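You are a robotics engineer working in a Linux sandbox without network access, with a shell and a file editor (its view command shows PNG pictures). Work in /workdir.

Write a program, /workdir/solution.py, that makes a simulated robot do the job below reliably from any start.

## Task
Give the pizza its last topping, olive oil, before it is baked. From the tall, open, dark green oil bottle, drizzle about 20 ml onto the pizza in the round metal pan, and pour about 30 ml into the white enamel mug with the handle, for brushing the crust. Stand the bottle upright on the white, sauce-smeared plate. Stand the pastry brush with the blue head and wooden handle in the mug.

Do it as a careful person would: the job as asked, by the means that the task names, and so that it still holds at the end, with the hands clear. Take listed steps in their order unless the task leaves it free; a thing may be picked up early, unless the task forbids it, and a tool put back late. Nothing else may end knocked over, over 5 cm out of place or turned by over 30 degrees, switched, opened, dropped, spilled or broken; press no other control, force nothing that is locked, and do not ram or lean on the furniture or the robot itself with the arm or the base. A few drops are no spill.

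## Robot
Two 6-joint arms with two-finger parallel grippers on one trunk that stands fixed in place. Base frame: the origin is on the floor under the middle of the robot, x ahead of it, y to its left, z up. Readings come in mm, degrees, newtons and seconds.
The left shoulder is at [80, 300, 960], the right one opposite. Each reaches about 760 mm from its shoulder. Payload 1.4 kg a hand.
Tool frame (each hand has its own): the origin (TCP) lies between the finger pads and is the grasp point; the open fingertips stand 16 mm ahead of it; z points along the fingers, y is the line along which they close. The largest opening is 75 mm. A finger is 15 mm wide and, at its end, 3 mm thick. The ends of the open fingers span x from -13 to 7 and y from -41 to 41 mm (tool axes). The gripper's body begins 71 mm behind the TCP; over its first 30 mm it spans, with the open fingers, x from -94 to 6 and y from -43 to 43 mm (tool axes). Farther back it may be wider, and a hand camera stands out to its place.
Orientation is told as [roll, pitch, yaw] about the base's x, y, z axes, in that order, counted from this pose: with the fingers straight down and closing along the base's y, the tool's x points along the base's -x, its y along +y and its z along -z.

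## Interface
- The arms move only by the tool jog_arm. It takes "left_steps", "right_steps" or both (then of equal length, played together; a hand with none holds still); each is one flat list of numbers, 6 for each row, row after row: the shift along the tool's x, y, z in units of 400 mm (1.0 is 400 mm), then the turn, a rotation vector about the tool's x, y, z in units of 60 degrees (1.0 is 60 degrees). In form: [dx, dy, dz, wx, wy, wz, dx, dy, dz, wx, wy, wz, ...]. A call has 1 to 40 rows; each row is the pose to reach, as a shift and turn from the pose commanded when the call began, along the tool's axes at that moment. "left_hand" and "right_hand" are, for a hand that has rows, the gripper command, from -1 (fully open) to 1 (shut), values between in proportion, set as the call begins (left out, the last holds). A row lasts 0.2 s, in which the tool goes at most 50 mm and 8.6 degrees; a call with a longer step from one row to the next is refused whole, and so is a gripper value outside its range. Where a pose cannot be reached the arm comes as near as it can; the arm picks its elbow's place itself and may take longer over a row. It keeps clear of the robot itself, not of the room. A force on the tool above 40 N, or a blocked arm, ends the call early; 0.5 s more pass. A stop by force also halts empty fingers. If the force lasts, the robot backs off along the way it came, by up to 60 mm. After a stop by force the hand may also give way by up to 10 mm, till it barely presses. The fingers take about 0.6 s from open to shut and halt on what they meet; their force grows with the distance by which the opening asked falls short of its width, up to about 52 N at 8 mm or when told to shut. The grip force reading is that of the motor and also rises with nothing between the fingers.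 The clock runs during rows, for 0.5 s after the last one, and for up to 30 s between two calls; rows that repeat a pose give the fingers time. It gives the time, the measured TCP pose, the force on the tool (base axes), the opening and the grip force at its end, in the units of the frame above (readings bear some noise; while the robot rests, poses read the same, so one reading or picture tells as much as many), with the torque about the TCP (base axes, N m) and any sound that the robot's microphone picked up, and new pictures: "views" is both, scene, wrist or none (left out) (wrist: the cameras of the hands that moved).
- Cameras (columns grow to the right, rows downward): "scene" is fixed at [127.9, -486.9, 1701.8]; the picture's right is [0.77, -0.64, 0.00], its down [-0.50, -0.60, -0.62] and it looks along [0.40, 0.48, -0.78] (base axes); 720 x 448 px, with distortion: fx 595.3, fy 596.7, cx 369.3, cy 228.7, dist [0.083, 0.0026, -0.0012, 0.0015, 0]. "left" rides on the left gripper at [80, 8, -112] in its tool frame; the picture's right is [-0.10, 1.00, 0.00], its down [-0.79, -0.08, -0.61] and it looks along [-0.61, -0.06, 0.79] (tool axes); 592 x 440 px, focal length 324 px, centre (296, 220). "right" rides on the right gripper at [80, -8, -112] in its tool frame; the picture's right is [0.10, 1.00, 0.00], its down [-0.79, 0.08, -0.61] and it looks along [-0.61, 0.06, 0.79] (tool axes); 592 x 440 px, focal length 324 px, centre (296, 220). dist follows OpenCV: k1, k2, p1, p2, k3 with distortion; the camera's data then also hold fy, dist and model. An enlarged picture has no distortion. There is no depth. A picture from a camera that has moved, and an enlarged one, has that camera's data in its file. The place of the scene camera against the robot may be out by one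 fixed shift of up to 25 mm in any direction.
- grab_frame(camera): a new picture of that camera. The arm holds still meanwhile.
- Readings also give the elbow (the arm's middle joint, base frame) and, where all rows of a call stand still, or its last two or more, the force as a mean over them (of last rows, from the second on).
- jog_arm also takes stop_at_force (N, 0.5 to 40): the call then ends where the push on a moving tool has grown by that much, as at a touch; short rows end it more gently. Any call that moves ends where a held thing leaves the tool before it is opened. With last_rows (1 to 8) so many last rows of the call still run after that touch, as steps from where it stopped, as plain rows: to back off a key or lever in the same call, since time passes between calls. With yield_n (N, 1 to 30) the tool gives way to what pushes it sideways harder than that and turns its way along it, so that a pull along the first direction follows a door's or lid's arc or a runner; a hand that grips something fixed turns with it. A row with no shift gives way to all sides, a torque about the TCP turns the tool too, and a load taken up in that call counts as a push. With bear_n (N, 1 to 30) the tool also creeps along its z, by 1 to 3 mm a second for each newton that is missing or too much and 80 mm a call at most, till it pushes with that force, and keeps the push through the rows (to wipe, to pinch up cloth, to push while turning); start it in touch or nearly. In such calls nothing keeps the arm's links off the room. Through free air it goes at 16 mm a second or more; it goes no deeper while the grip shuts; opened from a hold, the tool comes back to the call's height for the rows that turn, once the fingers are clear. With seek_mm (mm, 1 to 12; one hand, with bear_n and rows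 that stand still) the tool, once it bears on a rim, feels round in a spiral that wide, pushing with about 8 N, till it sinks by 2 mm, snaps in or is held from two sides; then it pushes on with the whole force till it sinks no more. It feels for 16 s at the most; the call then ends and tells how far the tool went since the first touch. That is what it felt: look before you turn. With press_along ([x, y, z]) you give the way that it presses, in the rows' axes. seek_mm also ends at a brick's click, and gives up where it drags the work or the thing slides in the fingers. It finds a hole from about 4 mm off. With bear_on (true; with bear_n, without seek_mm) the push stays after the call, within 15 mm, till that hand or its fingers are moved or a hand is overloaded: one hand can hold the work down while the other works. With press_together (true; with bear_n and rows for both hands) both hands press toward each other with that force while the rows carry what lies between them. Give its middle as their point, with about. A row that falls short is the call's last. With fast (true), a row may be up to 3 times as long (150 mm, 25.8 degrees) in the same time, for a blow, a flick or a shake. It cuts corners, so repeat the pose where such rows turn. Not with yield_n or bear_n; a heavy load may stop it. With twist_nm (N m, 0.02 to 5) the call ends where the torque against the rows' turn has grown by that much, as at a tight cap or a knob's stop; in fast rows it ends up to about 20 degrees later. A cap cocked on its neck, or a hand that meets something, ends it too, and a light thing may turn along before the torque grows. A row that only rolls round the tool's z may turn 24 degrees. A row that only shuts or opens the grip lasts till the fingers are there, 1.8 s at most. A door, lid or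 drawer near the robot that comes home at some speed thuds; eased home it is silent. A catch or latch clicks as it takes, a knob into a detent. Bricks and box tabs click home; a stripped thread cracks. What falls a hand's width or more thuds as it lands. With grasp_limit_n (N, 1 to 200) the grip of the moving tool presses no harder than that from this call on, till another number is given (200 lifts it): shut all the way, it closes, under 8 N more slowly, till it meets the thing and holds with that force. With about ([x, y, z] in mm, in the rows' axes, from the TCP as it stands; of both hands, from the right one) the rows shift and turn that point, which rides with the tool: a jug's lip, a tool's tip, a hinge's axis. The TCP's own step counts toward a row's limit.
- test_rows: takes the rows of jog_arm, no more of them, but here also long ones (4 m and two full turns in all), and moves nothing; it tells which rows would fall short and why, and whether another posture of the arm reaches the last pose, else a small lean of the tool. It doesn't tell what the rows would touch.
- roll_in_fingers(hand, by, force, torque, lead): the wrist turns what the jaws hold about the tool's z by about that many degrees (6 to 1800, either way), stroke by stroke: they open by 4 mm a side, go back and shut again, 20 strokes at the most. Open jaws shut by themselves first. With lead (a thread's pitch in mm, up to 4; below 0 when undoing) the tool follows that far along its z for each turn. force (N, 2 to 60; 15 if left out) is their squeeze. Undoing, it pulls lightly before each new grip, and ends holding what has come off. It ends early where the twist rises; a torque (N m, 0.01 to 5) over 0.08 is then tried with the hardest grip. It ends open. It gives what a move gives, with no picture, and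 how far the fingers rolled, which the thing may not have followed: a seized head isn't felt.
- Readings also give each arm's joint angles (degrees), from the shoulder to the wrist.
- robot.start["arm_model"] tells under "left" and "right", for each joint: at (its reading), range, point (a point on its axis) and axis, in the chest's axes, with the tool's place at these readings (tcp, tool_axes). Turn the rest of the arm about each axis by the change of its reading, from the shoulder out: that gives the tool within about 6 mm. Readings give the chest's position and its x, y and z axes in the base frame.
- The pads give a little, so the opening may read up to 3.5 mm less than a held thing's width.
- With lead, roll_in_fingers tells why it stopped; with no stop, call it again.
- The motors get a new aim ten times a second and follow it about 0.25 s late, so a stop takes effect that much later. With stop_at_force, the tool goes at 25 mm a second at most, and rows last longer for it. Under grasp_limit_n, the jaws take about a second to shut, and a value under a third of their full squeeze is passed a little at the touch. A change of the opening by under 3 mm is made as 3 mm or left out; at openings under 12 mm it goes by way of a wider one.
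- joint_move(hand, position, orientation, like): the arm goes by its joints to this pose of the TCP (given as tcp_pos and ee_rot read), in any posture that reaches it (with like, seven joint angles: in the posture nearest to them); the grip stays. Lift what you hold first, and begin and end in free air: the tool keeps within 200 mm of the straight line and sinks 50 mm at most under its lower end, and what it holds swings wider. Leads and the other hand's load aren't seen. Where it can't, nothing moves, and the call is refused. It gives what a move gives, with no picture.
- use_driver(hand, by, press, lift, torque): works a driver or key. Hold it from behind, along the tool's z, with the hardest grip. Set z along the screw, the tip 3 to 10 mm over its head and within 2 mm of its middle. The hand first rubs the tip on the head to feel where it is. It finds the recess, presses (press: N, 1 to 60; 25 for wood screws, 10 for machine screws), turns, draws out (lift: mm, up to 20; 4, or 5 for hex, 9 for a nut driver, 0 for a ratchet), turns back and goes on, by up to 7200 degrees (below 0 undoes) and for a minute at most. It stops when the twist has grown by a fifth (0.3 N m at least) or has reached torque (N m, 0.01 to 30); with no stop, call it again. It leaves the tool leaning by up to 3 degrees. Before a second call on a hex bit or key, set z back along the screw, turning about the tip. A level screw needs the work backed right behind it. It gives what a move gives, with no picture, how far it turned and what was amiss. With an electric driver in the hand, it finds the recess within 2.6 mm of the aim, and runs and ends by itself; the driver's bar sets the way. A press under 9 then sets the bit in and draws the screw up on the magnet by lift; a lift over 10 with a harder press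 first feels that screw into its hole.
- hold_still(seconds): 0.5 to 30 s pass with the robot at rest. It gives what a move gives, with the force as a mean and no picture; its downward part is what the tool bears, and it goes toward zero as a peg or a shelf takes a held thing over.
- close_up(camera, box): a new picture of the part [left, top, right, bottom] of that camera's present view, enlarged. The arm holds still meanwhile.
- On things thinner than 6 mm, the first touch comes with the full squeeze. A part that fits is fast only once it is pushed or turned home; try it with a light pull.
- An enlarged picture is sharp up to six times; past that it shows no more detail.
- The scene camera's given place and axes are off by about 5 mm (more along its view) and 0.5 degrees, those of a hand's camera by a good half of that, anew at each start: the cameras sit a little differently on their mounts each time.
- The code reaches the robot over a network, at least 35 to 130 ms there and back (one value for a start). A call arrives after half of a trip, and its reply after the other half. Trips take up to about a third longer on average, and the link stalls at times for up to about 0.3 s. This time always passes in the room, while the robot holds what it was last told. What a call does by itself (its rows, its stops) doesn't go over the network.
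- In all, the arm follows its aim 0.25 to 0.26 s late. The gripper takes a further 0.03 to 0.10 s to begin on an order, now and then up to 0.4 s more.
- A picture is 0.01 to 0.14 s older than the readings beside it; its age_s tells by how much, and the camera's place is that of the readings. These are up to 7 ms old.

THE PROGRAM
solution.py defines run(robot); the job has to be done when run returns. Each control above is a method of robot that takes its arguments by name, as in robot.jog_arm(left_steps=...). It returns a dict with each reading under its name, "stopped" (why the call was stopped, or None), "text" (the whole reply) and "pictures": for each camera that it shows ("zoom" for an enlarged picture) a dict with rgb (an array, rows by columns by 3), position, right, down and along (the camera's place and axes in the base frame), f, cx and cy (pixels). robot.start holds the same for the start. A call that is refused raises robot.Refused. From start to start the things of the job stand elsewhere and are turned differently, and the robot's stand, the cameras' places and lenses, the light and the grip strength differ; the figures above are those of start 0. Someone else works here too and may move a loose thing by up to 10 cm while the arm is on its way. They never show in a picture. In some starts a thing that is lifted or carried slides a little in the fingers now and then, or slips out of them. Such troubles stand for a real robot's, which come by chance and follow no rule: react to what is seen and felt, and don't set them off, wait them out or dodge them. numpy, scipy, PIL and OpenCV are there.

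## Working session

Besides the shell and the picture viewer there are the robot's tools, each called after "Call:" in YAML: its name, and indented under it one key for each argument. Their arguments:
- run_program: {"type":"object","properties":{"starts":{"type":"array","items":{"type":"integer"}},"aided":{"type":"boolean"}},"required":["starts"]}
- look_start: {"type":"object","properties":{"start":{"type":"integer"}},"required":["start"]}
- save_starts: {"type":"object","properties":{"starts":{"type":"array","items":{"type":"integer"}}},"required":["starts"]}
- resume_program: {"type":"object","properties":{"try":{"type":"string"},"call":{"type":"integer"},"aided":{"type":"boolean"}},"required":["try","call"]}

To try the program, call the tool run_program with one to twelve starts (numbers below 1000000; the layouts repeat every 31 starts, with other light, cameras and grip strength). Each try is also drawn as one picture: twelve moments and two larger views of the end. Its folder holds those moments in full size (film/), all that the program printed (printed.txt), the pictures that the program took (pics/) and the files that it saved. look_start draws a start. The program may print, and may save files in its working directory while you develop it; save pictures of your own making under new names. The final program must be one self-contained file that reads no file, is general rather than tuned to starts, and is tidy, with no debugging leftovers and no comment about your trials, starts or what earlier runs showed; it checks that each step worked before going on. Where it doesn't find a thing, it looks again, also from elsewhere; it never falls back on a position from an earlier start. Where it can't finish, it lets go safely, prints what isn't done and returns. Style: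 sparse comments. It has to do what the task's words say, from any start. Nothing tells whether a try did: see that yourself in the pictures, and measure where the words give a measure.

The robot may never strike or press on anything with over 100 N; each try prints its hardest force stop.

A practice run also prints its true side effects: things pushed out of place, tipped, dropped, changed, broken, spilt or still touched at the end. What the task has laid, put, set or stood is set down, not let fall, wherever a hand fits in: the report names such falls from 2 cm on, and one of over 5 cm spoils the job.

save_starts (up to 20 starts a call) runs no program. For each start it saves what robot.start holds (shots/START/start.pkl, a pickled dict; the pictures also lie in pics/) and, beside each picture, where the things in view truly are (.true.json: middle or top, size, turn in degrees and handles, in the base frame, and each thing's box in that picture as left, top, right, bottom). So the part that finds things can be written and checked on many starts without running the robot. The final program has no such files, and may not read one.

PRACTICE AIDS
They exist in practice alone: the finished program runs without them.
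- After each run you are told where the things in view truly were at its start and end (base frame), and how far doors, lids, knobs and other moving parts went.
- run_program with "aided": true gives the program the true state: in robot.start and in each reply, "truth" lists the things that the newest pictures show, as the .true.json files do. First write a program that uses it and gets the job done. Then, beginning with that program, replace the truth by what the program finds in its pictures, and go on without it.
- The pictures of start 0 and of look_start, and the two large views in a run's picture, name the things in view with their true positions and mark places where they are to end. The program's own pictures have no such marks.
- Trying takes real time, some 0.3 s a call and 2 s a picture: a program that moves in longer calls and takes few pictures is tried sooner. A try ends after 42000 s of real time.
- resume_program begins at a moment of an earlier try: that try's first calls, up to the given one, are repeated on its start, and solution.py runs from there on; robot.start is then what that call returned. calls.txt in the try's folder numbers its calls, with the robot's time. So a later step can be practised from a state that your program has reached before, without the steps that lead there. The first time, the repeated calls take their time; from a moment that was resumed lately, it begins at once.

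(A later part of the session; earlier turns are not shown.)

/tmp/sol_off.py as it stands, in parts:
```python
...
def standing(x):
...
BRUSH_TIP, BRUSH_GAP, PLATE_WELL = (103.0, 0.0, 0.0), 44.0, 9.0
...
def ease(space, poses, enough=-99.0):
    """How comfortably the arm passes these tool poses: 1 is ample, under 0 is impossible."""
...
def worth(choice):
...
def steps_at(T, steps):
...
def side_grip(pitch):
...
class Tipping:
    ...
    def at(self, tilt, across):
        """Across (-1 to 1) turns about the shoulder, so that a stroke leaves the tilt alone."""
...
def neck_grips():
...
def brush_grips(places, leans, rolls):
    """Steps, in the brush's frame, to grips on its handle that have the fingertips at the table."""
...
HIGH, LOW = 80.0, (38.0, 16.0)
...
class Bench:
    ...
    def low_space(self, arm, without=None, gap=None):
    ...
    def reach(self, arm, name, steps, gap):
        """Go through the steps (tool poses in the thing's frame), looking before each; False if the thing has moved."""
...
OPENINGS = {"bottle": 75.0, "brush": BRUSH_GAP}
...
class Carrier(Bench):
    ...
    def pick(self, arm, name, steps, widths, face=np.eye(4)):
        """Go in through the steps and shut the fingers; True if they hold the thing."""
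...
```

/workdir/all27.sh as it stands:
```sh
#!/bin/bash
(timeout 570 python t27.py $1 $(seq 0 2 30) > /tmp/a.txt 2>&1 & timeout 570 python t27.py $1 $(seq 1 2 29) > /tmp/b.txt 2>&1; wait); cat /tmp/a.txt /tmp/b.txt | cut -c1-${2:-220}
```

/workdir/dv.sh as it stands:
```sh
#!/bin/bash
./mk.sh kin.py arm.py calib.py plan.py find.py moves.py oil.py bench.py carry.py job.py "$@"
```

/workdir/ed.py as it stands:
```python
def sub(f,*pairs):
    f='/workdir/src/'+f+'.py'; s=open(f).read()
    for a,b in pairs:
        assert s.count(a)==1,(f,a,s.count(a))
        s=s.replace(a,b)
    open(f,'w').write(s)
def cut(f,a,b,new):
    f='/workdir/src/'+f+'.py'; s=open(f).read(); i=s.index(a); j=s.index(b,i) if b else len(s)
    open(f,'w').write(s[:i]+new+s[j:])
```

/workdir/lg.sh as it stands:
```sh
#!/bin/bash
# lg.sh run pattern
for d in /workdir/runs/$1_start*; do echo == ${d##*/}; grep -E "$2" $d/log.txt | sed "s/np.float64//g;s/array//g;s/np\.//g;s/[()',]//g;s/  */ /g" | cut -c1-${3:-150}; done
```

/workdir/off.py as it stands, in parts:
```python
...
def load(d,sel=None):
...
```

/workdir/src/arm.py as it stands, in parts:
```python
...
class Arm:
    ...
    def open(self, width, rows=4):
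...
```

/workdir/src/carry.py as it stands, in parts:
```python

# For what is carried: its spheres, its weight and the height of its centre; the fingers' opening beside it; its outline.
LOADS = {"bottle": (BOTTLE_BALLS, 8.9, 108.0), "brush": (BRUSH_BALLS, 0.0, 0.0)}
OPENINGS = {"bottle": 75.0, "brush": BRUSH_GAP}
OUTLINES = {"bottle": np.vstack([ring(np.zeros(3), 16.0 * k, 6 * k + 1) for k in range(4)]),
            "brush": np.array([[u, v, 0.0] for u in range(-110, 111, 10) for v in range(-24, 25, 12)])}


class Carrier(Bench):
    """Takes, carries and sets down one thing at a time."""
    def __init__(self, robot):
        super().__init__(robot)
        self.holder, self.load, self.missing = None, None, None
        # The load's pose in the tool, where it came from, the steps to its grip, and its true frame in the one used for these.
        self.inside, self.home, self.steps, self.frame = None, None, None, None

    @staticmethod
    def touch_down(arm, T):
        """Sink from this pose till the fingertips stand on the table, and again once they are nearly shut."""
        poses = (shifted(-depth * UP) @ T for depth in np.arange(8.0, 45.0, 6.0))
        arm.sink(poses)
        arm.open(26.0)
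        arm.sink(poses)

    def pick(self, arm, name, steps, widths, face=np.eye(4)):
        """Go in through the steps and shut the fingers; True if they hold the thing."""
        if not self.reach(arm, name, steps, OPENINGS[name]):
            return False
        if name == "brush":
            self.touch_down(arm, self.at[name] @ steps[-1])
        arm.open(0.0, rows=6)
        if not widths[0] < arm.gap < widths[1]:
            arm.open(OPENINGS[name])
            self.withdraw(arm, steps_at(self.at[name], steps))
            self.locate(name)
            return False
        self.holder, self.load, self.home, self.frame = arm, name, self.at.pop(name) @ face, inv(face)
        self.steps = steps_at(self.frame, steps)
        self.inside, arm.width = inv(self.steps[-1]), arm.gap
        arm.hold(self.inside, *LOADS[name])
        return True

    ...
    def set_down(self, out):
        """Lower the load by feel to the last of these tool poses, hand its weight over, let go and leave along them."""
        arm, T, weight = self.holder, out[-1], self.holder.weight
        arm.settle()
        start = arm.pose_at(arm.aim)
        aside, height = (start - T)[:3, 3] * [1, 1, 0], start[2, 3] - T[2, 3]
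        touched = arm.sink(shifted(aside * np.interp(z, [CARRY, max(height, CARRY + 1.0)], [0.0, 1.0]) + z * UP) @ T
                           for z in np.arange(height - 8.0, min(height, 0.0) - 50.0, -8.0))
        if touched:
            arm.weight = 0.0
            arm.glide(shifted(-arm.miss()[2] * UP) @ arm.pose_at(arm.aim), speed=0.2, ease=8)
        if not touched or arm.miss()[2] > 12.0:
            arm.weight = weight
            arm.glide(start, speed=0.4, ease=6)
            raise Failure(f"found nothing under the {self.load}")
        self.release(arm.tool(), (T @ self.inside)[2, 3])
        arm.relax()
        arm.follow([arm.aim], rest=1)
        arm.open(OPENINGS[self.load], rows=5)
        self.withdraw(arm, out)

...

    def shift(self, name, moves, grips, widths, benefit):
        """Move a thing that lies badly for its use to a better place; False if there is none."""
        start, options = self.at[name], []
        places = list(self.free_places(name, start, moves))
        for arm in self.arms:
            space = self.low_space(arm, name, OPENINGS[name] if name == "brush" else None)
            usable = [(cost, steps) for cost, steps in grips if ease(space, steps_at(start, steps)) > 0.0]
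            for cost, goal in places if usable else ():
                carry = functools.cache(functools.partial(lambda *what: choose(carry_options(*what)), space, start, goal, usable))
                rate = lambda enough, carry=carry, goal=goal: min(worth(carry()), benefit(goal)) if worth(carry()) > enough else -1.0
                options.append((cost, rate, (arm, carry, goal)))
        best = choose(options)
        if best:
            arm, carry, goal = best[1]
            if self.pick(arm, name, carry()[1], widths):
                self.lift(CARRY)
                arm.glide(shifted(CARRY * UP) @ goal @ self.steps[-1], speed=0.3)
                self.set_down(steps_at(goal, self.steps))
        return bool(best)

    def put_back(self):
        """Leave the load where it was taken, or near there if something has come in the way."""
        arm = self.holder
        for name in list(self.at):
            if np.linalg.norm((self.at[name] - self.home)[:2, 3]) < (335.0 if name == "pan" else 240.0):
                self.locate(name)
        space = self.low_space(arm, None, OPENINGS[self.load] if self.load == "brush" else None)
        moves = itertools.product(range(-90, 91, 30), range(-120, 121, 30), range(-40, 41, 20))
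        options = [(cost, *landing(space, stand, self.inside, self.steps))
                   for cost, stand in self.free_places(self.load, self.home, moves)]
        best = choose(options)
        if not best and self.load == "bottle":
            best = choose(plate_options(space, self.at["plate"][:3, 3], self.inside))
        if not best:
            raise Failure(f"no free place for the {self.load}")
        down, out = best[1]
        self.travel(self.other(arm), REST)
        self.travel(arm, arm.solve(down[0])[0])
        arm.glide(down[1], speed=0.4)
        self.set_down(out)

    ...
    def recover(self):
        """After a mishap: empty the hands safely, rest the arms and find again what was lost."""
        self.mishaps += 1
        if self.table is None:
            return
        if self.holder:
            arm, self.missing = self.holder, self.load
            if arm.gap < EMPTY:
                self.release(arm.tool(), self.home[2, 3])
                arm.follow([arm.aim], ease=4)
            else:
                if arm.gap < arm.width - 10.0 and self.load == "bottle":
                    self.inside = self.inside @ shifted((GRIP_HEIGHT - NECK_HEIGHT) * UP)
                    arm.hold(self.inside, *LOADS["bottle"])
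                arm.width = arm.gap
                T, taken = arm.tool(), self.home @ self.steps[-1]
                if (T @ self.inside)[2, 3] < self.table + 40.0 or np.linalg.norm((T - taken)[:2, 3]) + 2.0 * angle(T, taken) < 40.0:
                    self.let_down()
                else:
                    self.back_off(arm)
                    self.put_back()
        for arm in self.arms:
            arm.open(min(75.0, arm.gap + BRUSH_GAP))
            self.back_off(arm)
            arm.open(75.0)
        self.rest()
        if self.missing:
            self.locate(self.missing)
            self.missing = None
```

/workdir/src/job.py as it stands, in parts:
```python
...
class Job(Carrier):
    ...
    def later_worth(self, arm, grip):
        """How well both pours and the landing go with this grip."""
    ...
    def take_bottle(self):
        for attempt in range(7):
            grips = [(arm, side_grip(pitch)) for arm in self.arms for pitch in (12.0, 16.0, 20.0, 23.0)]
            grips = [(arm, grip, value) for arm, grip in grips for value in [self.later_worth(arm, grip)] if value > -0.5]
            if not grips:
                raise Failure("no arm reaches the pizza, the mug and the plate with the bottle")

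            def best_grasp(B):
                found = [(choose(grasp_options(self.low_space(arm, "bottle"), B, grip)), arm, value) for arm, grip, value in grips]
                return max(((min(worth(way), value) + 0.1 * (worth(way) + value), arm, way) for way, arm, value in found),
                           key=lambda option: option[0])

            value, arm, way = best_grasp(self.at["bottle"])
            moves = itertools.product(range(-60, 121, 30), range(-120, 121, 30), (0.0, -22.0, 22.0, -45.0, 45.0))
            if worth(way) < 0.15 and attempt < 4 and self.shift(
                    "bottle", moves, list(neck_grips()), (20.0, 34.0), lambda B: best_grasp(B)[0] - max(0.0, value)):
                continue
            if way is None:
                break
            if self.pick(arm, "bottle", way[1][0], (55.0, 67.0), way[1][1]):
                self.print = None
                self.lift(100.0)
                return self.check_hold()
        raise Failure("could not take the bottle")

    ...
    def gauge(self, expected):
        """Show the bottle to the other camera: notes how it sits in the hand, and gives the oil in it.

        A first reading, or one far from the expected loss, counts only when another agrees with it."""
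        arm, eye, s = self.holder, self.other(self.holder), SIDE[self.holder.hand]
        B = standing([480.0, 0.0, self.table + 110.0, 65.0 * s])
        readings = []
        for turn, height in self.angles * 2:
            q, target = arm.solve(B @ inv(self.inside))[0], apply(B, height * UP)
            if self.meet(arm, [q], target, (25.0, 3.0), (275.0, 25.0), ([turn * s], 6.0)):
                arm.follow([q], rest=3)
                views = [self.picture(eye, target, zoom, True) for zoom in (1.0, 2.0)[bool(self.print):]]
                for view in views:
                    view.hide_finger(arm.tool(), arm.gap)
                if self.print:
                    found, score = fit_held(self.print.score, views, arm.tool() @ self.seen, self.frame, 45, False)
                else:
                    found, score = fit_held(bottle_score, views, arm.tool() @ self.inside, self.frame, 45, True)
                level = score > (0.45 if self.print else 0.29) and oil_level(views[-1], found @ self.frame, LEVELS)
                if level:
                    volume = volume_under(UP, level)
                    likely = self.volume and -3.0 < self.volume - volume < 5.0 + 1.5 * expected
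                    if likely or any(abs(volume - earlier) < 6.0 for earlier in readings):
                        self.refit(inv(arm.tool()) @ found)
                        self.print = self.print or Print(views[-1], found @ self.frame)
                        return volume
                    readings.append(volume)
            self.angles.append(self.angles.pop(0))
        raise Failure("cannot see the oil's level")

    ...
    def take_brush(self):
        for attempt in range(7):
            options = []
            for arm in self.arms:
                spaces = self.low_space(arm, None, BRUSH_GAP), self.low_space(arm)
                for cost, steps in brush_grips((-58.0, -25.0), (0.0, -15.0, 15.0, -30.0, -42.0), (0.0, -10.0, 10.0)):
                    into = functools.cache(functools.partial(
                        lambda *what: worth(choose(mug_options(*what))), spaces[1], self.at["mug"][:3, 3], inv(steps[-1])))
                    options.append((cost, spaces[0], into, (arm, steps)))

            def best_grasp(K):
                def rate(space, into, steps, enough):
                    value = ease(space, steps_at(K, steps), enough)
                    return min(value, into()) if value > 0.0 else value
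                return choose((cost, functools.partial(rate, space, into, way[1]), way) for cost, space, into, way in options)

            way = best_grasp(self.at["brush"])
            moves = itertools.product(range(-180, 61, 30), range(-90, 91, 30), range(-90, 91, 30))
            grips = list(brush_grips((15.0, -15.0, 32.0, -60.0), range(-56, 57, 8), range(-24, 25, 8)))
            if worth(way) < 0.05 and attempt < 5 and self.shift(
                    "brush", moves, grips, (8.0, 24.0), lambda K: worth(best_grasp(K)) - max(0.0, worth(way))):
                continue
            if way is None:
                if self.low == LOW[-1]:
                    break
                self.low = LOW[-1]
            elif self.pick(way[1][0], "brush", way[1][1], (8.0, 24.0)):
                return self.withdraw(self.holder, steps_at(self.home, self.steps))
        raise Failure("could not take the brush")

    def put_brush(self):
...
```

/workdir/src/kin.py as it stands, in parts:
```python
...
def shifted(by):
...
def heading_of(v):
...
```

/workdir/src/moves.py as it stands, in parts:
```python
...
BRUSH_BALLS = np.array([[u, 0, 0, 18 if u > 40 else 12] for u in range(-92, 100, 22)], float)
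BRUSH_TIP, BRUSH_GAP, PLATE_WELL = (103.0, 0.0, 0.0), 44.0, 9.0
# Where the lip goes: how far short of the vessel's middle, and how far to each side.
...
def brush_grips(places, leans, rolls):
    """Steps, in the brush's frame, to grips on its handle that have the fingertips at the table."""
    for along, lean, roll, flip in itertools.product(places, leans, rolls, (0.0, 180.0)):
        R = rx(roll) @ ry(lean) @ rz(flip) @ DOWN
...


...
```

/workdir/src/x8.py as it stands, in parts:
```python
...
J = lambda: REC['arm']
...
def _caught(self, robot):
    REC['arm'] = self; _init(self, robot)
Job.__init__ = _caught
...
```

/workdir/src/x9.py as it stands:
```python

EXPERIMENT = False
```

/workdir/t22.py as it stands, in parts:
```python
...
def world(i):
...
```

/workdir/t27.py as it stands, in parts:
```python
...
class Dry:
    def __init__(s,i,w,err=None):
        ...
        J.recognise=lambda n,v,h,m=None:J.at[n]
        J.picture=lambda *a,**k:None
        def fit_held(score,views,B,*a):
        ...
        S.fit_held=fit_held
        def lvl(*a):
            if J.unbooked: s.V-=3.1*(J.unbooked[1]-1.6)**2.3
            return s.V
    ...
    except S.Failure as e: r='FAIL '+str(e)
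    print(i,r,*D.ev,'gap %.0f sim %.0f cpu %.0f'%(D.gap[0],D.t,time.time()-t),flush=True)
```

```bash
cd /workdir; python - <<'E'
from ed import sub,cut
sub('job',
("""                    if likely or any(abs(volume - earlier) < 6.0 for earlier in readings):
""","""                    if likely or any(abs(volume - earlier) < 6.0 for side, earlier in readings if side != turn or not self.print):
"""),
("readings.append(volume)","readings.append((turn, volume))"),
("""                    "bottle", moves, list(neck_grips()), (20.0, 34.0), lambda B: best_grasp(B)[0] - max(0.0, value)):""",
 """                    "bottle", moves, list(neck_grips()), NECK, lambda B: best_grasp(B)[0] - max(0.0, value)):"""),
("way[1][0], (55.0, 67.0), way[1][1])","way[1][0], BODY, way[1][1])"),
("self.low_space(arm, None, BRUSH_GAP), self.low_space(arm)","self.low_space(arm, None, HANDLE[0]), self.low_space(arm)"),
("""            moves = itertools.product(range(-180, 61, 30), range(-90, 91, 30), range(-90, 91, 30))
            grips = list(brush_grips((15.0, -15.0, 32.0, -60.0), range(-56, 57, 8), range(-24, 25, 8)))
            if worth(way) < 0.05 and attempt < 5 and self.shift(
                    "brush", moves, grips, (8.0, 24.0), lambda K: worth(best_grasp(K)) - max(0.0, worth(way))):
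                continue
""","""            moves = list(itertools.product(range(-180, 61, 30), range(-90, 91, 30), range(-90, 91, 30)))
            shifts = (self.shift("brush", moves, list(brush_grips(places, range(-56, 57, 8), range(-24, 25, 8))), jaws,
                                 lambda K: worth(best_grasp(K)) - max(0.0, worth(way)))
                      for places, jaws in (((15.0, -15.0, 32.0, -60.0, -88.0), HANDLE), ((60.0, 76.0, 90.0), HEAD)))
            if worth(way) < 0.05 and attempt < 5 and any(itertools.islice(shifts, 1 if way else 2)):
                continue
"""),
("""way[1][1], (8.0, 24.0)):""","""way[1][1], HANDLE):"""),
)
sub('moves',("BRUSH_TIP, BRUSH_GAP, PLATE_WELL = (103.0, 0.0, 0.0), 44.0, 9.0","BRUSH_TIP, PLATE_WELL = (103.0, 0.0, 0.0), 9.0"),
('to grips on its handle that have','to grips that have'))
sub('carry',
("""# For what is carried: its spheres, its weight and the height of its centre; the fingers' opening beside it; its outline.
""","""# For what is carried: its spheres, its weight and the height of its centre; its outline.
"""),
("""OPENINGS = {"bottle": 75.0, "brush": BRUSH_GAP}
""",""),
("""for v in range(-24, 25, 12)])}
""","""for v in range(-24, 25, 12)])}
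# For each part that is gripped: the fingers' opening beside it, and its least and greatest width.
BODY, NECK, HANDLE, HEAD = (75.0, 55.0, 67.0), (75.0, 20.0, 34.0), (44.0, 8.0, 24.0), (64.0, 14.0, 42.0)
"""),
("self.holder, self.load, self.missing = None, None, None","self.holder, self.load, self.opening, self.missing = None, None, None, None"),
("def touch_down(arm, T):","def touch_down(arm, T, width):"),
("arm.open(26.0)","arm.open(width + 2.0)"),
("""    def pick(self, arm, name, steps, widths, face=np.eye(4)):
        \"\"\"Go in through the steps and shut the fingers; True if they hold the thing.\"\"\"
        if not self.reach(arm, name, steps, OPENINGS[name]):
""","""    def pick(self, arm, name, steps, part, face=np.eye(4)):
        \"\"\"Go in through the steps and shut the fingers; True if they hold the thing by that part.\"\"\"
        self.opening, least, most = part
        if not self.reach(arm, name, steps, self.opening):
"""),
("self.touch_down(arm, self.at[name] @ steps[-1])","self.touch_down(arm, self.at[name] @ steps[-1], most)"),
("""        if not widths[0] < arm.gap < widths[1]:
            arm.open(OPENINGS[name])""","""        if not least < arm.gap < most:
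            arm.open(self.opening)"""),
("arm.open(OPENINGS[self.load], rows=5)","arm.open(self.opening, rows=5)"),
("def shift(self, name, moves, grips, widths, benefit):","def shift(self, name, moves, grips, part, benefit):"),
("""OPENINGS[name] if name == "brush" else None)""","""part[0] if name == "brush" else None)"""),
("carry()[1], widths)","carry()[1], part)"),
("""OPENINGS[self.load] if self.load == "brush" else None)""","""self.opening if self.load == "brush" else None)"""),
("arm.gap + BRUSH_GAP","arm.gap + HANDLE[0]"),
)
sub('job',("jaws,\n","part,\n"),("for places, jaws in","for places, part in"))
sub('x8',("REC['arm'] = self; _init","REC['arm'] = self;  _init"))
E
grep -n "OPENINGS\|BRUSH_GAP\|widths" src/{moves,bench,carry,job,x8}.py t2[27].py; cat t22.py | head -30; ./lg.sh 020 "^survey|^find_brush|^shift" 200 | sed -n '/start47/,/start48/p'
```

```text
from off import *
def world(i):
    th=truth(i); g=lambda n:np.array([*th[n]['centre'][:2],740.])
    return dict(pan=g('pizza pan'),plate=g('side plate'),mug=np.r_[mugc(th['enamel mug']),740],B=S.standing([*g('olive oil bottle'),th['olive oil bottle']['yaw']]),K=S.standing([*g('pastry brush')+[0,0,6],th['pastry brush']['yaw']]))
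def posts(w): return [[*w['pan'][:2],185,786],[*w['plate'][:2],101,760],[*w['mug'][:2],46,820],[*w['mug'][:2],78,810]]
if __name__=='__main__':
  A=arms_of()
  for i in range(31):
    w=world(i); a=A[i!=26]; t=time.time(); o=[]
    low=S.Space(a,740+38,posts(w))
    for pitch in (10,16,22):
        grip=S.side_grip(pitch); r=S.choose(S.grasp_options(low,w['B'],grip))
        with S.holding(a,S.inv(grip),S.BOTTLE_BALLS[1:],8.5,110):
            l=S.choose(S.landing_options(low,w['plate']+9*S.UP,S.inv(grip),0,28))
        o.append(f"{pitch}: g{r[0] if r else -9:5.2f} l{l[0] if l else -9:5.2f} s{np.linalg.norm((l[1][0][-1][:3,3]-w['plate'])[:2]) if l else 0:2.0f}")
    grip=S.side_grip(16)
    with S.holding(a,S.inv(grip),S.BOTTLE_BALLS,8.5,110):
        out=S.unit((w['pan']-[60,-300*S.SIDE[a.hand],0])*[1,1,0])
        p=S.choose(S.tipping_options(low,[(d/150+(z-125)/100,w['pan']-d*out+z*S.UP) for d in (0,25,50) for z in (125,145)],S.inv(grip),0,84,[45*S.rz(k)[:,0] for k in (0,90,180,270)]))
        m=S.choose(S.tipping_options(low,[((z-125)/100,w['mug']+z*S.UP) for z in (125,145,165)],S.inv(grip),0,86,[]))
    f=lambda p,c:f"{p[0]:.2f} {np.linalg.norm((p[1].spot-c)[:2]):.0f} z{p[1].spot[2]-740:.0f} h{p[1].heading} s{p[1].spin:.0f}" if p else None
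    print(i,' | '.join(o),'| pan',f(p,w['pan']),'| mug',f(m,w['mug']),'t%.0f'%(time.time()-t))
== 020_start47
find_brush [ 685.6 371. 747.7 -163.3] 0.69 n18 c40 cpu2.6
survey 741.7364047293325 {pan: [750.9 51.9 741.6 0. ] plate: [ 735.5 -284.3 741.7 0. ] mug: [472.7 79.6 741.8 0. ] bottle: [ 494. -155.3 742.2 11. ] brush: [ 685.6 371. 747.7 -163.3]} n18 c40 cpu33.2
find_brush [ 693.4 375.7 747.7 -163.5] 0.9 n104 c335 cpu0.1
shift brush True n104 c335 cpu5.6
find_brush [ 692.5 374.6 747.7 -163.5] 0.88 n105 c337 cpu0.1
find_brush [ 759.1 412.8 747.7 -167.3] 0.74 n106 c343 cpu0.2
shift brush True n106 c344 cpu5.0
shift brush False n106 c344 cpu0.3
shift brush False n106 c344 cpu0.3
shift brush False n106 c350 cpu0.3
shift brush False n106 c354 cpu0.3
shift brush False n106 c358 cpu0.2
shift brush False n106 c362 cpu0.3
shift brush False n106 c366 cpu0.2
shift brush False n106 c370 cpu0.2
shift brush False n106 c374 cpu0.3
shift brush False n106 c378 cpu0.3
shift brush False n106 c382 cpu0.3
shift brush False n106 c386 cpu0.3
== 020_start48
```

```bash
cd /workdir; sed -i 's/J.picture=lambda \*a,\*\*k:None/J.picture=lambda *a,**k:types.SimpleNamespace(hide_finger=lambda *x:None)/; s/s.V-=3.1\*(J.unbooked\[1\]-1.6)\*\*2.3/s.V-=J.unbooked[1]/' t27.py
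cat > t77.py <<'E'
from t27 import *
err=pickle.load(open('runs/020_start47/rec.pkl','rb'))['error']
for x,y,yaw in ((759.1,412.8,-167.3),(775,400,-165),(790,380,-165),(740,470,-165),(760,400,15),(760,400,100)):
    w=world(47); w['K']=S.standing([x,y,746,yaw]); w['B']=S.standing([*w['plate'][:2],749,0])
    D=Dry(47,w,err); t=time.time()
    try: D.J.put_brush(); r='ok'
    except S.Failure as e: r='FAIL '+str(e)
    print(x,y,yaw,r,*D.ev,D.J.opening,'cpu %.0f'%(time.time()-t),flush=True)
E
timeout 550 python t77.py
```

```text
759.1 412.8 -167.3 ok shift brush:False [0. 0.] 0 shift brush:False [0. 0.] 0 shift brush:False [0. 0.] 0 l9p50 shift brush:True [-180.    0.] 60 l10p66 shift brush:True [-90.  -0.] 30 l10p90 44.0 cpu 39
775 400 -165 FAIL could not take the brush shift brush:False [0. 0.] 0 shift brush:False [0. 0.] 0 shift brush:False [0. 0.] 0 shift brush:False [0. 0.] 0 None cpu 8
790 380 -165 FAIL could not take the brush shift brush:False [0. 0.] 0 shift brush:False [0. 0.] 0 shift brush:False [0. 0.] 0 shift brush:False [0. 0.] 0 None cpu 5
740 470 -165 ok shift brush:False [0. 0.] 0 shift brush:False [0. 0.] 0 shift brush:False [0. 0.] 0 l9p50 shift brush:True [-180.  -60.] 60 l11p80 44.0 cpu 19
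760 400 15 ok shift brush:False [0. 0.] 0 shift brush:False [0. 0.] 0 shift brush:False [0. 0.] 0 l9p48 44.0 cpu 11
760 400 100 FAIL could not take the brush shift brush:False [0. 0.] 0 shift brush:False [0. 0.] 0 shift brush:False [0. 0.] 0 shift brush:False [0. 0.] 0 None cpu 1
```

```bash
cd /workdir; python - <<'E'
from ed import sub,cut
sub('bench',("(38.0, 16.0)","(38.0, 16.0, 4.0)"),("(as a rule, and if nothing else will do)","(as a rule, and where that will not do)"))
sub('job',("                self.low = LOW[-1]\n","                self.low = LOW[LOW.index(self.low) + 1]\n"),
("""    def take_brush(self):
        for attempt in range(7):""","""    def take_brush(self):
        for attempt in range(9):"""),("attempt < 5 and any","attempt < 7 and any"),
("range(-56, 57, 8), range(-24, 25, 8)","range(-52, 53, 4), range(-24, 25, 8)"))
E
timeout 550 python t77.py
```

```text
759.1 412.8 -167.3 ok shift brush:False [0. 0.] 0 shift brush:False [0. 0.] 0 shift brush:False [0. 0.] 0 l10p53 shift brush:True [-180.  -90.] 90 l11p80 44.0 cpu 24
775 400 -165 FAIL could not take the brush shift brush:False [0. 0.] 0 shift brush:False [0. 0.] 0 shift brush:False [0. 0.] 0 shift brush:False [0. 0.] 0 shift brush:False [0. 0.] 0 shift brush:False [0. 0.] 0 None cpu 35
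790 380 -165 FAIL could not take the brush shift brush:False [0. 0.] 0 shift brush:False [0. 0.] 0 shift brush:False [0. 0.] 0 shift brush:False [0. 0.] 0 shift brush:False [0. 0.] 0 shift brush:False [0. 0.] 0 None cpu 22
740 470 -165 ok shift brush:False [0. 0.] 0 shift brush:False [0. 0.] 0 shift brush:False [0. 0.] 0 l9p54 shift brush:True [-180.  -60.] 60 l11p80 44.0 cpu 30
760 400 15 ok shift brush:False [0. 0.] 0 shift brush:False [0. 0.] 0 l9p54 shift brush:True [-60.  -0.] 0 l11p59 44.0 cpu 16
760 400 100 FAIL could not take the brush shift brush:False [0. 0.] 0 shift brush:False [0. 0.] 0 shift brush:False [0. 0.] 0 shift brush:False [0. 0.] 0 shift brush:False [0. 0.] 0 shift brush:False [0. 0.] 0 None cpu 2
```

```bash
cd /workdir; python - <<'E'
from ed import sub,cut
sub('bench',("(38.0, 16.0, 4.0)","(38.0, 16.0)"))
sub('job',("                self.low = LOW[LOW.index(self.low) + 1]\n","                self.low = LOW[-1]\n"),
("for attempt in range(9):","for attempt in range(8):"),("attempt < 7 and any","attempt < 6 and any"),
("range(-52, 53, 4), range(-24, 25, 8)","range(-45, 46, 5), range(-24, 25, 8)"))
E
timeout 200 python t77.py; sed -i "s/arm.gap, *$//" src/x8.py; ./dv.sh dbg.py x9.py x8.py
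```

```text
759.1 412.8 -167.3 ok shift brush:False [0. 0.] 0 shift brush:False [0. 0.] 0 shift brush:False [0. 0.] 0 l9p50 shift brush:True [-180.    0.] 60 l11p77 shift brush:True [0. 0.] 30 l11p80 44.0 cpu 57
775 400 -165 FAIL could not take the brush shift brush:False [0. 0.] 0 shift brush:False [0. 0.] 0 shift brush:False [0. 0.] 0 shift brush:False [0. 0.] 0 None cpu 11
790 380 -165 FAIL could not take the brush shift brush:False [0. 0.] 0 shift brush:False [0. 0.] 0 shift brush:False [0. 0.] 0 shift brush:False [0. 0.] 0 None cpu 5
740 470 -165 ok shift brush:False [0. 0.] 0 shift brush:False [0. 0.] 0 shift brush:False [0. 0.] 0 l9p55 shift brush:True [-180.  -60.] 60 l11p80 44.0 cpu 28
760 400 15 ok shift brush:False [0. 0.] 0 shift brush:False [0. 0.] 0 l9p55 shift brush:True [-60.  -0.] 0 l11p59 44.0 cpu 14
760 400 100 FAIL could not take the brush shift brush:False [0. 0.] 0 shift brush:False [0. 0.] 0 shift brush:False [0. 0.] 0 shift brush:False [0. 0.] 0 None cpu 1
1989 ../solution.py
```

```bash
cd /workdir; ./all27.sh 2 260
```

```text
K [42. 58.] 0 ok r135p20 p0,83,-90 p25,83,-90 p25,83,-90 p50,83,-90 p0,83,-90 m0,91,-82 m0,91,-82 m0,91,-82 m0,91,-82 m0,91,-82 l10p65 shift brush:True [-90.   0.] 30 l10p90 gap 44 sim 584 cpu 31
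plate [-83.  15.] 2 ok r135p20 p25,99,-90 p25,99,-90 p25,99,-90 p50,99,-90 p25,99,-90 m0,93,-82 m0,93,-82 m0,93,-82 m0,93,-82 m0,93,-82 l10p90 gap 38 sim 521 cpu 6
K [-88.  36.] 4 ok r135p20 p20,95,-90 p25,95,-90 p25,95,-90 p50,95,-90 p20,95,-90 m0,104,-75 m0,104,-75 m0,104,-75 m0,104,-75 m0,104,-75 l11p80 gap 49 sim 511 cpu 9
B [-74. -48.] 6 ok r135p20 p0,95,-90 p25,95,-90 p25,95,-90 p50,95,-90 p0,95,-90 m0,101,-75 m0,101,-75 m0,101,-75 m0,101,-75 m0,101,-75 l10p70 shift brush:True [-90.  30.] 60 l10p90 gap 31 sim 559 cpu 22
B [-97.  -2.] 8 FAIL could not take the bottle shift bottle:False [0. 0.] 0 gap 999 sim 0 cpu 12
K [ 11. -49.] 10 ok r135p20 p20,101,-90 p25,101,-90 p25,101,-90 p50,101,-90 p20,101,-90 m0,109,-75 m0,109,-75 m0,109,-75 m0,109,-75 m0,109,-75 l10p70 shift brush:True [-90.  30.] 0 l10p90 gap 35 sim 510 cpu 21
mug [57.  2.] 12 ok r135p20 p20,96,-90 p25,96,-90 p25,96,-90 p50,96,-90 p20,96,-90 m0,84,-75 m0,84,-75 m0,84,-75 m0,84,-75 m0,84,-75 l10p90 gap 40 sim 559 cpu 8
plate [55. 23.] 14 ok r135p20 p20,95,-90 p25,95,-90 p25,95,-90 p50,95,-90 p20,95,-90 m0,90,-75 m0,90,-75 m0,90,-75 m0,90,-75 m0,90,-75 l12p72 gap 38 sim 524 cpu 7
B [-54.  48.] 16 ok r135p20 p50,93,-90 p50,93,-90 p50,93,-90 p50,93,-90 p50,93,-90 m0,133,-82 m0,133,-82 m0,133,-82 m0,133,-82 m0,133,-82 l10p60 shift brush:True [-90. -60.] 60 l11p80 gap 34 sim 538 cpu 18
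B [-61. -19.] 18 ok NOWATCH NOWATCH r135p23 p20,92,-90 p25,92,-90 p25,92,-90 p50,92,-90 p20,92,-90 m0,105,-75 m0,105,-75 m0,105,-75 m0,105,-75 m0,105,-75 l11p80 gap 26 sim 518 cpu 15
B [ 3. 82.] 20 ok r135p23 p25,95,-90 p25,95,-90 p25,95,-90 p50,95,-90 p25,95,-90 m0,142,-75 m0,142,-75 m0,142,-75 m0,142,-75 m0,142,-75 l10p90 gap 34 sim 493 cpu 7
plate [-21. -84.] 22 ok r135p20 p45,93,-90 p25,93,-90 p25,93,-90 p50,93,-90 p20,93,-90 m0,104,-75 m0,104,-75 m0,104,-75 m0,104,-75 m0,104,-75 NOWATCH l10p90 gap 32 sim 521 cpu 9
B [ 74. -45.] 24 ok l135p23 NOWATCH p45,-108,90 p0,-108,90 p0,-108,90 p0,-108,90 p20,-108,90 m0,-79,60 m0,-79,60 m0,-79,60 m0,-79,60 m0,-79,60 l10p90 gap 33 sim 532 cpu 20
plate [-14. -60.] 26 ok l135p23 p45,-33,82 p45,-33,82 p45,-33,82 p50,-33,75 p20,-33,75 m0,-83,75 m0,-83,75 m0,-83,75 m0,-83,75 m0,-83,75 l10p90 gap 31 sim 619 cpu 23
plate [-58.  10.] 28 ok r135p20 p25,99,-90 p25,99,-90 p25,99,-90 p50,99,-90 p25,99,-90 m0,120,-82 m0,120,-82 m0,120,-82 m0,120,-82 m0,120,-82 l10p80 shift brush:True [-30.  30.] 60 l10p90 gap 34 sim 543 cpu 11
K [28. 51.] 30 ok r135p20 p50,94,-90 p50,94,-90 p50,94,-90 p50,94,-90 p50,94,-90 m0,155,-82 m0,155,-82 m0,155,-82 m0,155,-82 m0,155,-82 l10p75 gap 34 sim 535 cpu 8
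K [42. 58.] 1 ok r135p20 p70,97,-90 p70,97,-90 p50,97,-90 p70,97,-90 p70,97,-90 m0,132,-82 m0,132,-82 m0,132,-82 m0,132,-82 m0,132,-82 l12p56 shift brush:True [-90. -30.] 30 l11p80 gap 39 sim 528 cpu 21
plate [-83.  15.] 3 ok r135p23 p0,96,-90 p25,96,-90 p25,96,-90 p50,96,-90 p0,96,-90 m0,143,-75 m0,143,-75 m0,143,-75 m0,143,-75 m0,143,-75 l12p72 gap 30 sim 527 cpu 8
K [-88.  36.] 5 ok r135p23 p25,90,-90 p25,90,-90 p25,90,-90 p50,90,-90 p25,90,-90 m0,135,-75 m0,135,-75 m0,135,-75 m0,135,-75 m0,135,-75 l10p90 gap 37 sim 494 cpu 9
B [-74.  65.] 7 ok r135p23 p25,95,-90 p25,95,-90 p25,95,-90 p50,95,-90 p25,95,-90 m0,134,-75 m0,134,-75 m0,134,-75 m0,134,-75 m0,134,-75 l10p65 shift brush:True [-90.  -0.] 60 l10p90 gap 31 sim 535 cpu 23
K [-81.   6.] 9 ok r135p23 p20,97,-90 p25,97,-90 p25,97,-90 p50,97,-90 p20,97,-90 m0,116,-75 m0,116,-75 m0,116,-75 m0,116,-75 m0,116,-75 l11p80 gap 38 sim 496 cpu 8
B [-28.  92.] 11 ok r135p20 p25,99,-90 p25,99,-90 p25,99,-90 p50,99,-90 p25,99,-90 m0,96,-82 m0,96,-82 m0,96,-82 m0,96,-82 m0,96,-82 l10p75 shift brush:True [-30.   0.] 90 l10p90 gap 33 sim 564 cpu 16
mug [-51.  57.] 13 ok r135p16 p50,93,-90 p50,93,-90 p50,93,-90 p50,93,-90 p50,93,-90 m0,161,-82 m0,161,-82 m0,161,-82 m0,161,-82 m0,161,-82 l10p90 gap 36 sim 540 cpu 8
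mug [55. 23.] 15 ok r135p20 p20,101,-90 p25,101,-90 p25,101,-90 p50,101,-90 p20,101,-90 m0,143,-82 m0,143,-82 m0,143,-82 m0,143,-82 m0,143,-82 l11p80 gap 38 sim 515 cpu 6
B [-54.  48.] 17 ok r135p20 p0,95,-90 p25,95,-90 p25,95,-90 p50,95,-90 p0,95,-90 m0,103,-75 m0,103,-75 m0,103,-75 m0,103,-75 m0,103,-75 l10p65 shift brush:True [-90.   0.] 60 l10p90 gap 27 sim 563 cpu 20
B [-61. -19.] 19 ok r135p23 p0,96,-90 p25,96,-90 p25,96,-90 p50,96,-90 p0,96,-90 m0,138,-75 m0,138,-75 m0,138,-75 m0,138,-75 m0,138,-75 l10p70 shift brush:True [-90.   0.] 90 l10p90 gap 45 sim 544 cpu 20
B [ 3. 82.] 21 ok r135p20 p25,107,-90 p25,107,-90 p25,107,-90 p50,107,-90 p25,107,-90 m0,168,-82 m0,168,-82 m0,168,-82 m0,168,-82 m0,168,-82 l10p90 gap 35 sim 531 cpu 7
plate [-89. -41.] 23 ok r135p20 p70,96,-90 p70,96,-90 p70,96,-90 p70,96,-90 p70,96,-90 m0,136,-82 m0,136,-82 m0,136,-82 m0,136,-82 m0,136,-82 l10p90 gap 38 sim 498 cpu 7
K [-33. -67.] 25 ok r135p20 p0,98,-90 p25,98,-90 p25,98,-90 p50,98,-90 p0,98,-90 m0,98,-82 m0,98,-82 m0,98,-82 m0,98,-82 m0,98,-82 l10p75 gap 45 sim 501 cpu 7
mug [-14. -60.] 27 ok r135p20 p45,105,-90 p25,105,-90 p25,105,-90 p25,105,-90 p20,105,-90 m0,91,-75 m0,91,-75 m0,91,-75 m0,91,-75 m0,91,-75 l10p75 gap 24 sim 526 cpu 8
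plate [-58.  10.] 29 ok r255p55 shift bottle:True [0. 0.] 22 r135p23 p45,98,-90 p25,98,-90 p25,98,-90 p50,98,-90 p20,98,-90 m0,92,-75 m0,92,-75 m0,92,-75 m0,92,-75 m0,92,-75 l10p90 gap 34 sim 544 cpu 8
```

```bash
cd /workdir; cat > t78.py <<'E'
from t27 import *
for i in range(31):
    w=world(i); print(i,w['B'][:2,3].round(),round(S.heading_of(w['B'][:,0])%90),'pan',w['pan'][:2],'mug',w['mug'][:2].round(),'plate',w['plate'][:2],'K',w['K'][:2,3],round(S.heading_of(w['K'][:,0])))
E
python t78.py
```

```text
0 [ 521. -288.] 37 pan [691.  57.] mug [407. -38.] plate [ 682. -250.] K [547. 371.] -113
1 [457. -52.] 16 pan [741. 107.] mug [485.  86.] plate [ 710. -215.] K [607. 471.] 161
2 [ 477. -150.] 15 pan [691. 107.] mug [429.   1.] plate [ 808. -238.] K [509. 426.] 60
3 [ 436. -146.] 9 pan [691.  57.] mug [393. 141.] plate [ 678. -279.] K [642. 408.] -8
4 [ 435. -247.] 37 pan [691.  57.] mug [400. -33.] plate [ 654. -317.] K [566. 395.] 150
5 [ 448. -247.] 2 pan [741.   7.] mug [421.  66.] plate [ 733. -322.] K [591. 334.] -132
6 [ 521. -189.] 49 pan [691.  57.] mug [399. -52.] plate [ 683. -321.] K [612. 368.] 179
7 [ 482. -229.] 17 pan [691.  57.] mug [387.  27.] plate [ 648. -264.] K [630. 351.] 164
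8 [ 476. -310.] 58 pan [741.  57.] mug [440. 148.] plate [ 835. -283.] K [527. 341.] -154
9 [ 385. -208.] 67 pan [641.  57.] mug [360.  67.] plate [ 613. -258.] K [541. 353.] 170
10 [ 435. -207.] 53 pan [641. 107.] mug [393.   9.] plate [ 638. -228.] K [558. 400.] 119
11 [ 531. -195.] 83 pan [691. 107.] mug [393.   1.] plate [ 703. -254.] K [552. 435.] -154
12 [ 419. -288.] 57 pan [691.  57.] mug [371. -83.] plate [ 751. -273.] K [452. 310.] -84
13 [ 525. -235.] 22 pan [741.  57.] mug [ 471. -105.] plate [ 803. -296.] K [532. 318.] 17
14 [ 510. -302.] 27 pan [691.  57.] mug [394. -60.] plate [ 718. -299.] K [600. 333.] 30
15 [ 406. -229.] 76 pan [641. 107.] mug [356. 149.] plate [ 698. -234.] K [549. 409.] 99
16 [ 484. -151.] 12 pan [741.  57.] mug [463.  84.] plate [ 728. -279.] K [675. 380.] -164
17 [ 523. -250.] 84 pan [691.  57.] mug [393. -40.] plate [ 741. -276.] K [621. 338.] -149
18 [ 410. -369.] 35 pan [691.   7.] mug [383. -34.] plate [ 766. -354.] K [556. 324.] 90
19 [ 489. -184.] 79 pan [691.  57.] mug [388.  75.] plate [ 663. -269.] K [602. 355.] -165
20 [ 402. -282.] 74 pan [691.  57.] mug [388. 113.] plate [ 686. -261.] K [487. 338.] 28
21 [ 428. -235.] 56 pan [691.  57.] mug [365. 111.] plate [ 760. -271.] K [456. 339.] -43
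22 [ 474. -363.] 19 pan [641.   7.] mug [376. -52.] plate [ 683. -324.] K [396. 299.] 107
23 [ 446. -203.] 76 pan [741. 107.] mug [467. 118.] plate [ 807. -221.] K [492. 381.] 166
24 [ 308. -178.] 12 pan [641. 107.] mug [331. 171.] plate [ 553. -238.] K [505. 421.] 78
25 [ 396. -160.] 69 pan [691. 107.] mug [447.  65.] plate [ 698. -244.] K [550. 418.] 170
26 [507.  62.] 26 pan [449. 458.] mug [374. 132.] plate [727. 245.] K [258. 585.] -129
27 [ 539. -331.] 74 pan [641.   7.] mug [359. -23.] plate [ 750. -348.] K [640. 267.] 19
28 [456. -36.] 88 pan [691. 107.] mug [372. 127.] plate [ 740. -238.] K [542. 383.] 172
29 [ 365. -254.] 83 pan [641.  57.] mug [355. -79.] plate [ 698. -265.] K [481. 371.] 103
30 [ 479. -221.] 82 pan [741.  57.] mug [463.  45.] plate [ 776. -297.] K [566. 359.] -40
```

```bash
cd /workdir; cat > t79.py <<'E'
from t27 import *
S.print=lambda *a:None
errs=[pickle.load(open(f,'rb'))['error'] for f in sorted(glob.glob('runs/01[3-9]*/rec.pkl'))]
rng=np.random.default_rng(int(sys.argv[1]))
for i,d in [(8,(-97,-2)),(8,(-90,-10)),(18,(-95,0)),(12,(-90,-30)),(20,(-95,0)),(29,(-70,-60)),(24,(-60,-60)),(15,(-95,0)),(9,(-95,0)),(27,(95,0)),(14,(70,-70)),(22,(0,-98))]:
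    w=world(i); w['B']=S.shifted([*d,0])@w['B']; D=Dry(i,w,errs[rng.integers(len(errs))]); J=D.J; t=time.time()
    a=J.arms[1]; sp=J.low_space(a,'bottle')
    n=sum(S.ease(sp,S.steps_at(w['B'],st))>0 for c,st in S.neck_grips())
    lw=[round(J.later_worth(a,S.side_grip(p)),2) for p in (12,16,20,23)]
    try: J.take_bottle(); r='ok'
    except S.Failure as e: r='FAIL '+str(e)
    print(i,w['B'][:2,3].round(),'neck',n,lw,r,*D.ev,'cpu %.0f'%(time.time()-t),flush=True)
E
timeout 560 python t79.py 0 | sed 's/np.float64//g'
```

```text
8 [ 379. -312.] neck 29 [(-0.1), -0.85, -0.85, -0.85] FAIL could not take the bottle shift bottle:False [0. 0.] 0 cpu 14
8 [ 386. -320.] neck 33 [(-0.0), (-0.39), -0.85, -0.85] ok l255p10 shift bottle:True [-0.  0.] 22 r135p12 cpu 16
18 [ 315. -369.] neck 19 [(0.98), 1.04, (0.97), (0.91)] ok r255p55 shift bottle:True [60. -0.] 0 r135p20 cpu 5
12 [ 329. -318.] neck 22 [0.88, 0.89, (0.96), (0.9)] ok r255p55 shift bottle:True [30.  0.] 22 NOWATCH NOWATCH r135p23 cpu 11
20 [ 307. -282.] neck 15 [(0.98), 1.06, (1.0), (0.94)] ok r255p55 shift bottle:True [60. 30.] 22 r135p20 cpu 8
29 [ 295. -314.] neck 16 [(0.78), (0.86), (0.94), (0.9)] ok r255p55 shift bottle:True [60.  0.] 45 NOWATCH NOWATCH r135p23 cpu 17
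24 [ 248. -238.] neck 8 [(0.98), 1.06, (1.0), (0.94)] ok l135p23 cpu 6
15 [ 311. -229.] neck 16 [(0.98), 1.06, (1.0), (0.94)] ok r255p55 shift bottle:True [30.  0.] 22 r135p23 cpu 5
9 [ 290. -208.] neck 20 [(0.98), 1.04, (0.97), (0.92)] ok r255p55 shift bottle:True [60. 30.] 0 r135p20 cpu 8
27 [ 634. -331.] neck 24 [(0.98), 1.02, (0.96), (0.91)] ok r135p20 cpu 3
14 [ 580. -372.] neck 28 [(0.98), 1.02, (0.96), (0.91)] ok NOWATCH NOWATCH r135p20 cpu 8
22 [ 474. -461.] neck 31 [(0.98), 1.02, (0.96), (0.91)] ok r135p20 cpu 2
```

```bash
cd /workdir; python - <<'E'
from ed import sub
sub('job',("""                return max(((min(worth(way), value) + 0.1 * (worth(way) + value), arm, way) for way, arm, value in found),
                           key=lambda option: option[0])

            value, arm, way = best_grasp(self.at["bottle"])
""","""                return max(found, key=lambda option: min(worth(option[0]), option[2]) + 0.1 * (worth(option[0]) + option[2]))

            way, arm, _ = best_grasp(self.at["bottle"])
"""),("lambda B: best_grasp(B)[0] - max(0.0, value)","lambda B: worth(best_grasp(B)[0]) - max(0.0, worth(way))"))
E
timeout 560 python t79.py 0 | sed 's/np.float64//g'; ./dv.sh dbg.py x9.py x8.py
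```

```text
8 [ 379. -312.] neck 29 [(-0.1), -0.85, -0.85, -0.85] ok l255p10 shift bottle:True [30. -0.] 22 r135p12 cpu 16
8 [ 386. -320.] neck 33 [(-0.0), (-0.39), -0.85, -0.85] ok l255p10 shift bottle:True [30. 30.] 0 r135p12 cpu 16
18 [ 315. -369.] neck 19 [(0.98), 1.04, (0.97), (0.91)] ok r255p55 shift bottle:True [ 60. -30.] 0 NOWATCH NOWATCH r135p20 cpu 12
12 [ 329. -318.] neck 22 [0.88, 0.89, (0.96), (0.9)] ok r255p55 shift bottle:True [ 30. -30.] 22 NOWATCH NOWATCH r135p23 cpu 11
20 [ 307. -282.] neck 15 [(0.98), 1.06, (1.0), (0.94)] ok r255p55 shift bottle:True [60. 30.] 22 r135p20 cpu 8
29 [ 295. -314.] neck 16 [(0.78), (0.86), (0.94), (0.9)] ok r255p55 shift bottle:True [90.  0.] 45 r135p23 cpu 13
24 [ 248. -238.] neck 8 [(0.98), 1.06, (1.0), (0.94)] ok l135p23 cpu 6
15 [ 311. -229.] neck 16 [(0.98), 1.06, (1.0), (0.94)] ok r255p55 shift bottle:True [60. 30.] 22 r135p20 cpu 8
9 [ 290. -208.] neck 20 [(0.98), 1.04, (0.97), (0.92)] ok l255p40 shift bottle:True [30. 60.] 0 r135p23 cpu 13
27 [ 634. -331.] neck 24 [(0.98), 1.02, (0.96), (0.91)] ok r135p20 cpu 3
14 [ 580. -372.] neck 28 [(0.98), 1.02, (0.96), (0.91)] ok NOWATCH NOWATCH r135p20 cpu 8
22 [ 474. -461.] neck 31 [(0.98), 1.02, (0.96), (0.91)] ok r135p20 cpu 2
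1988 ../solution.py
```

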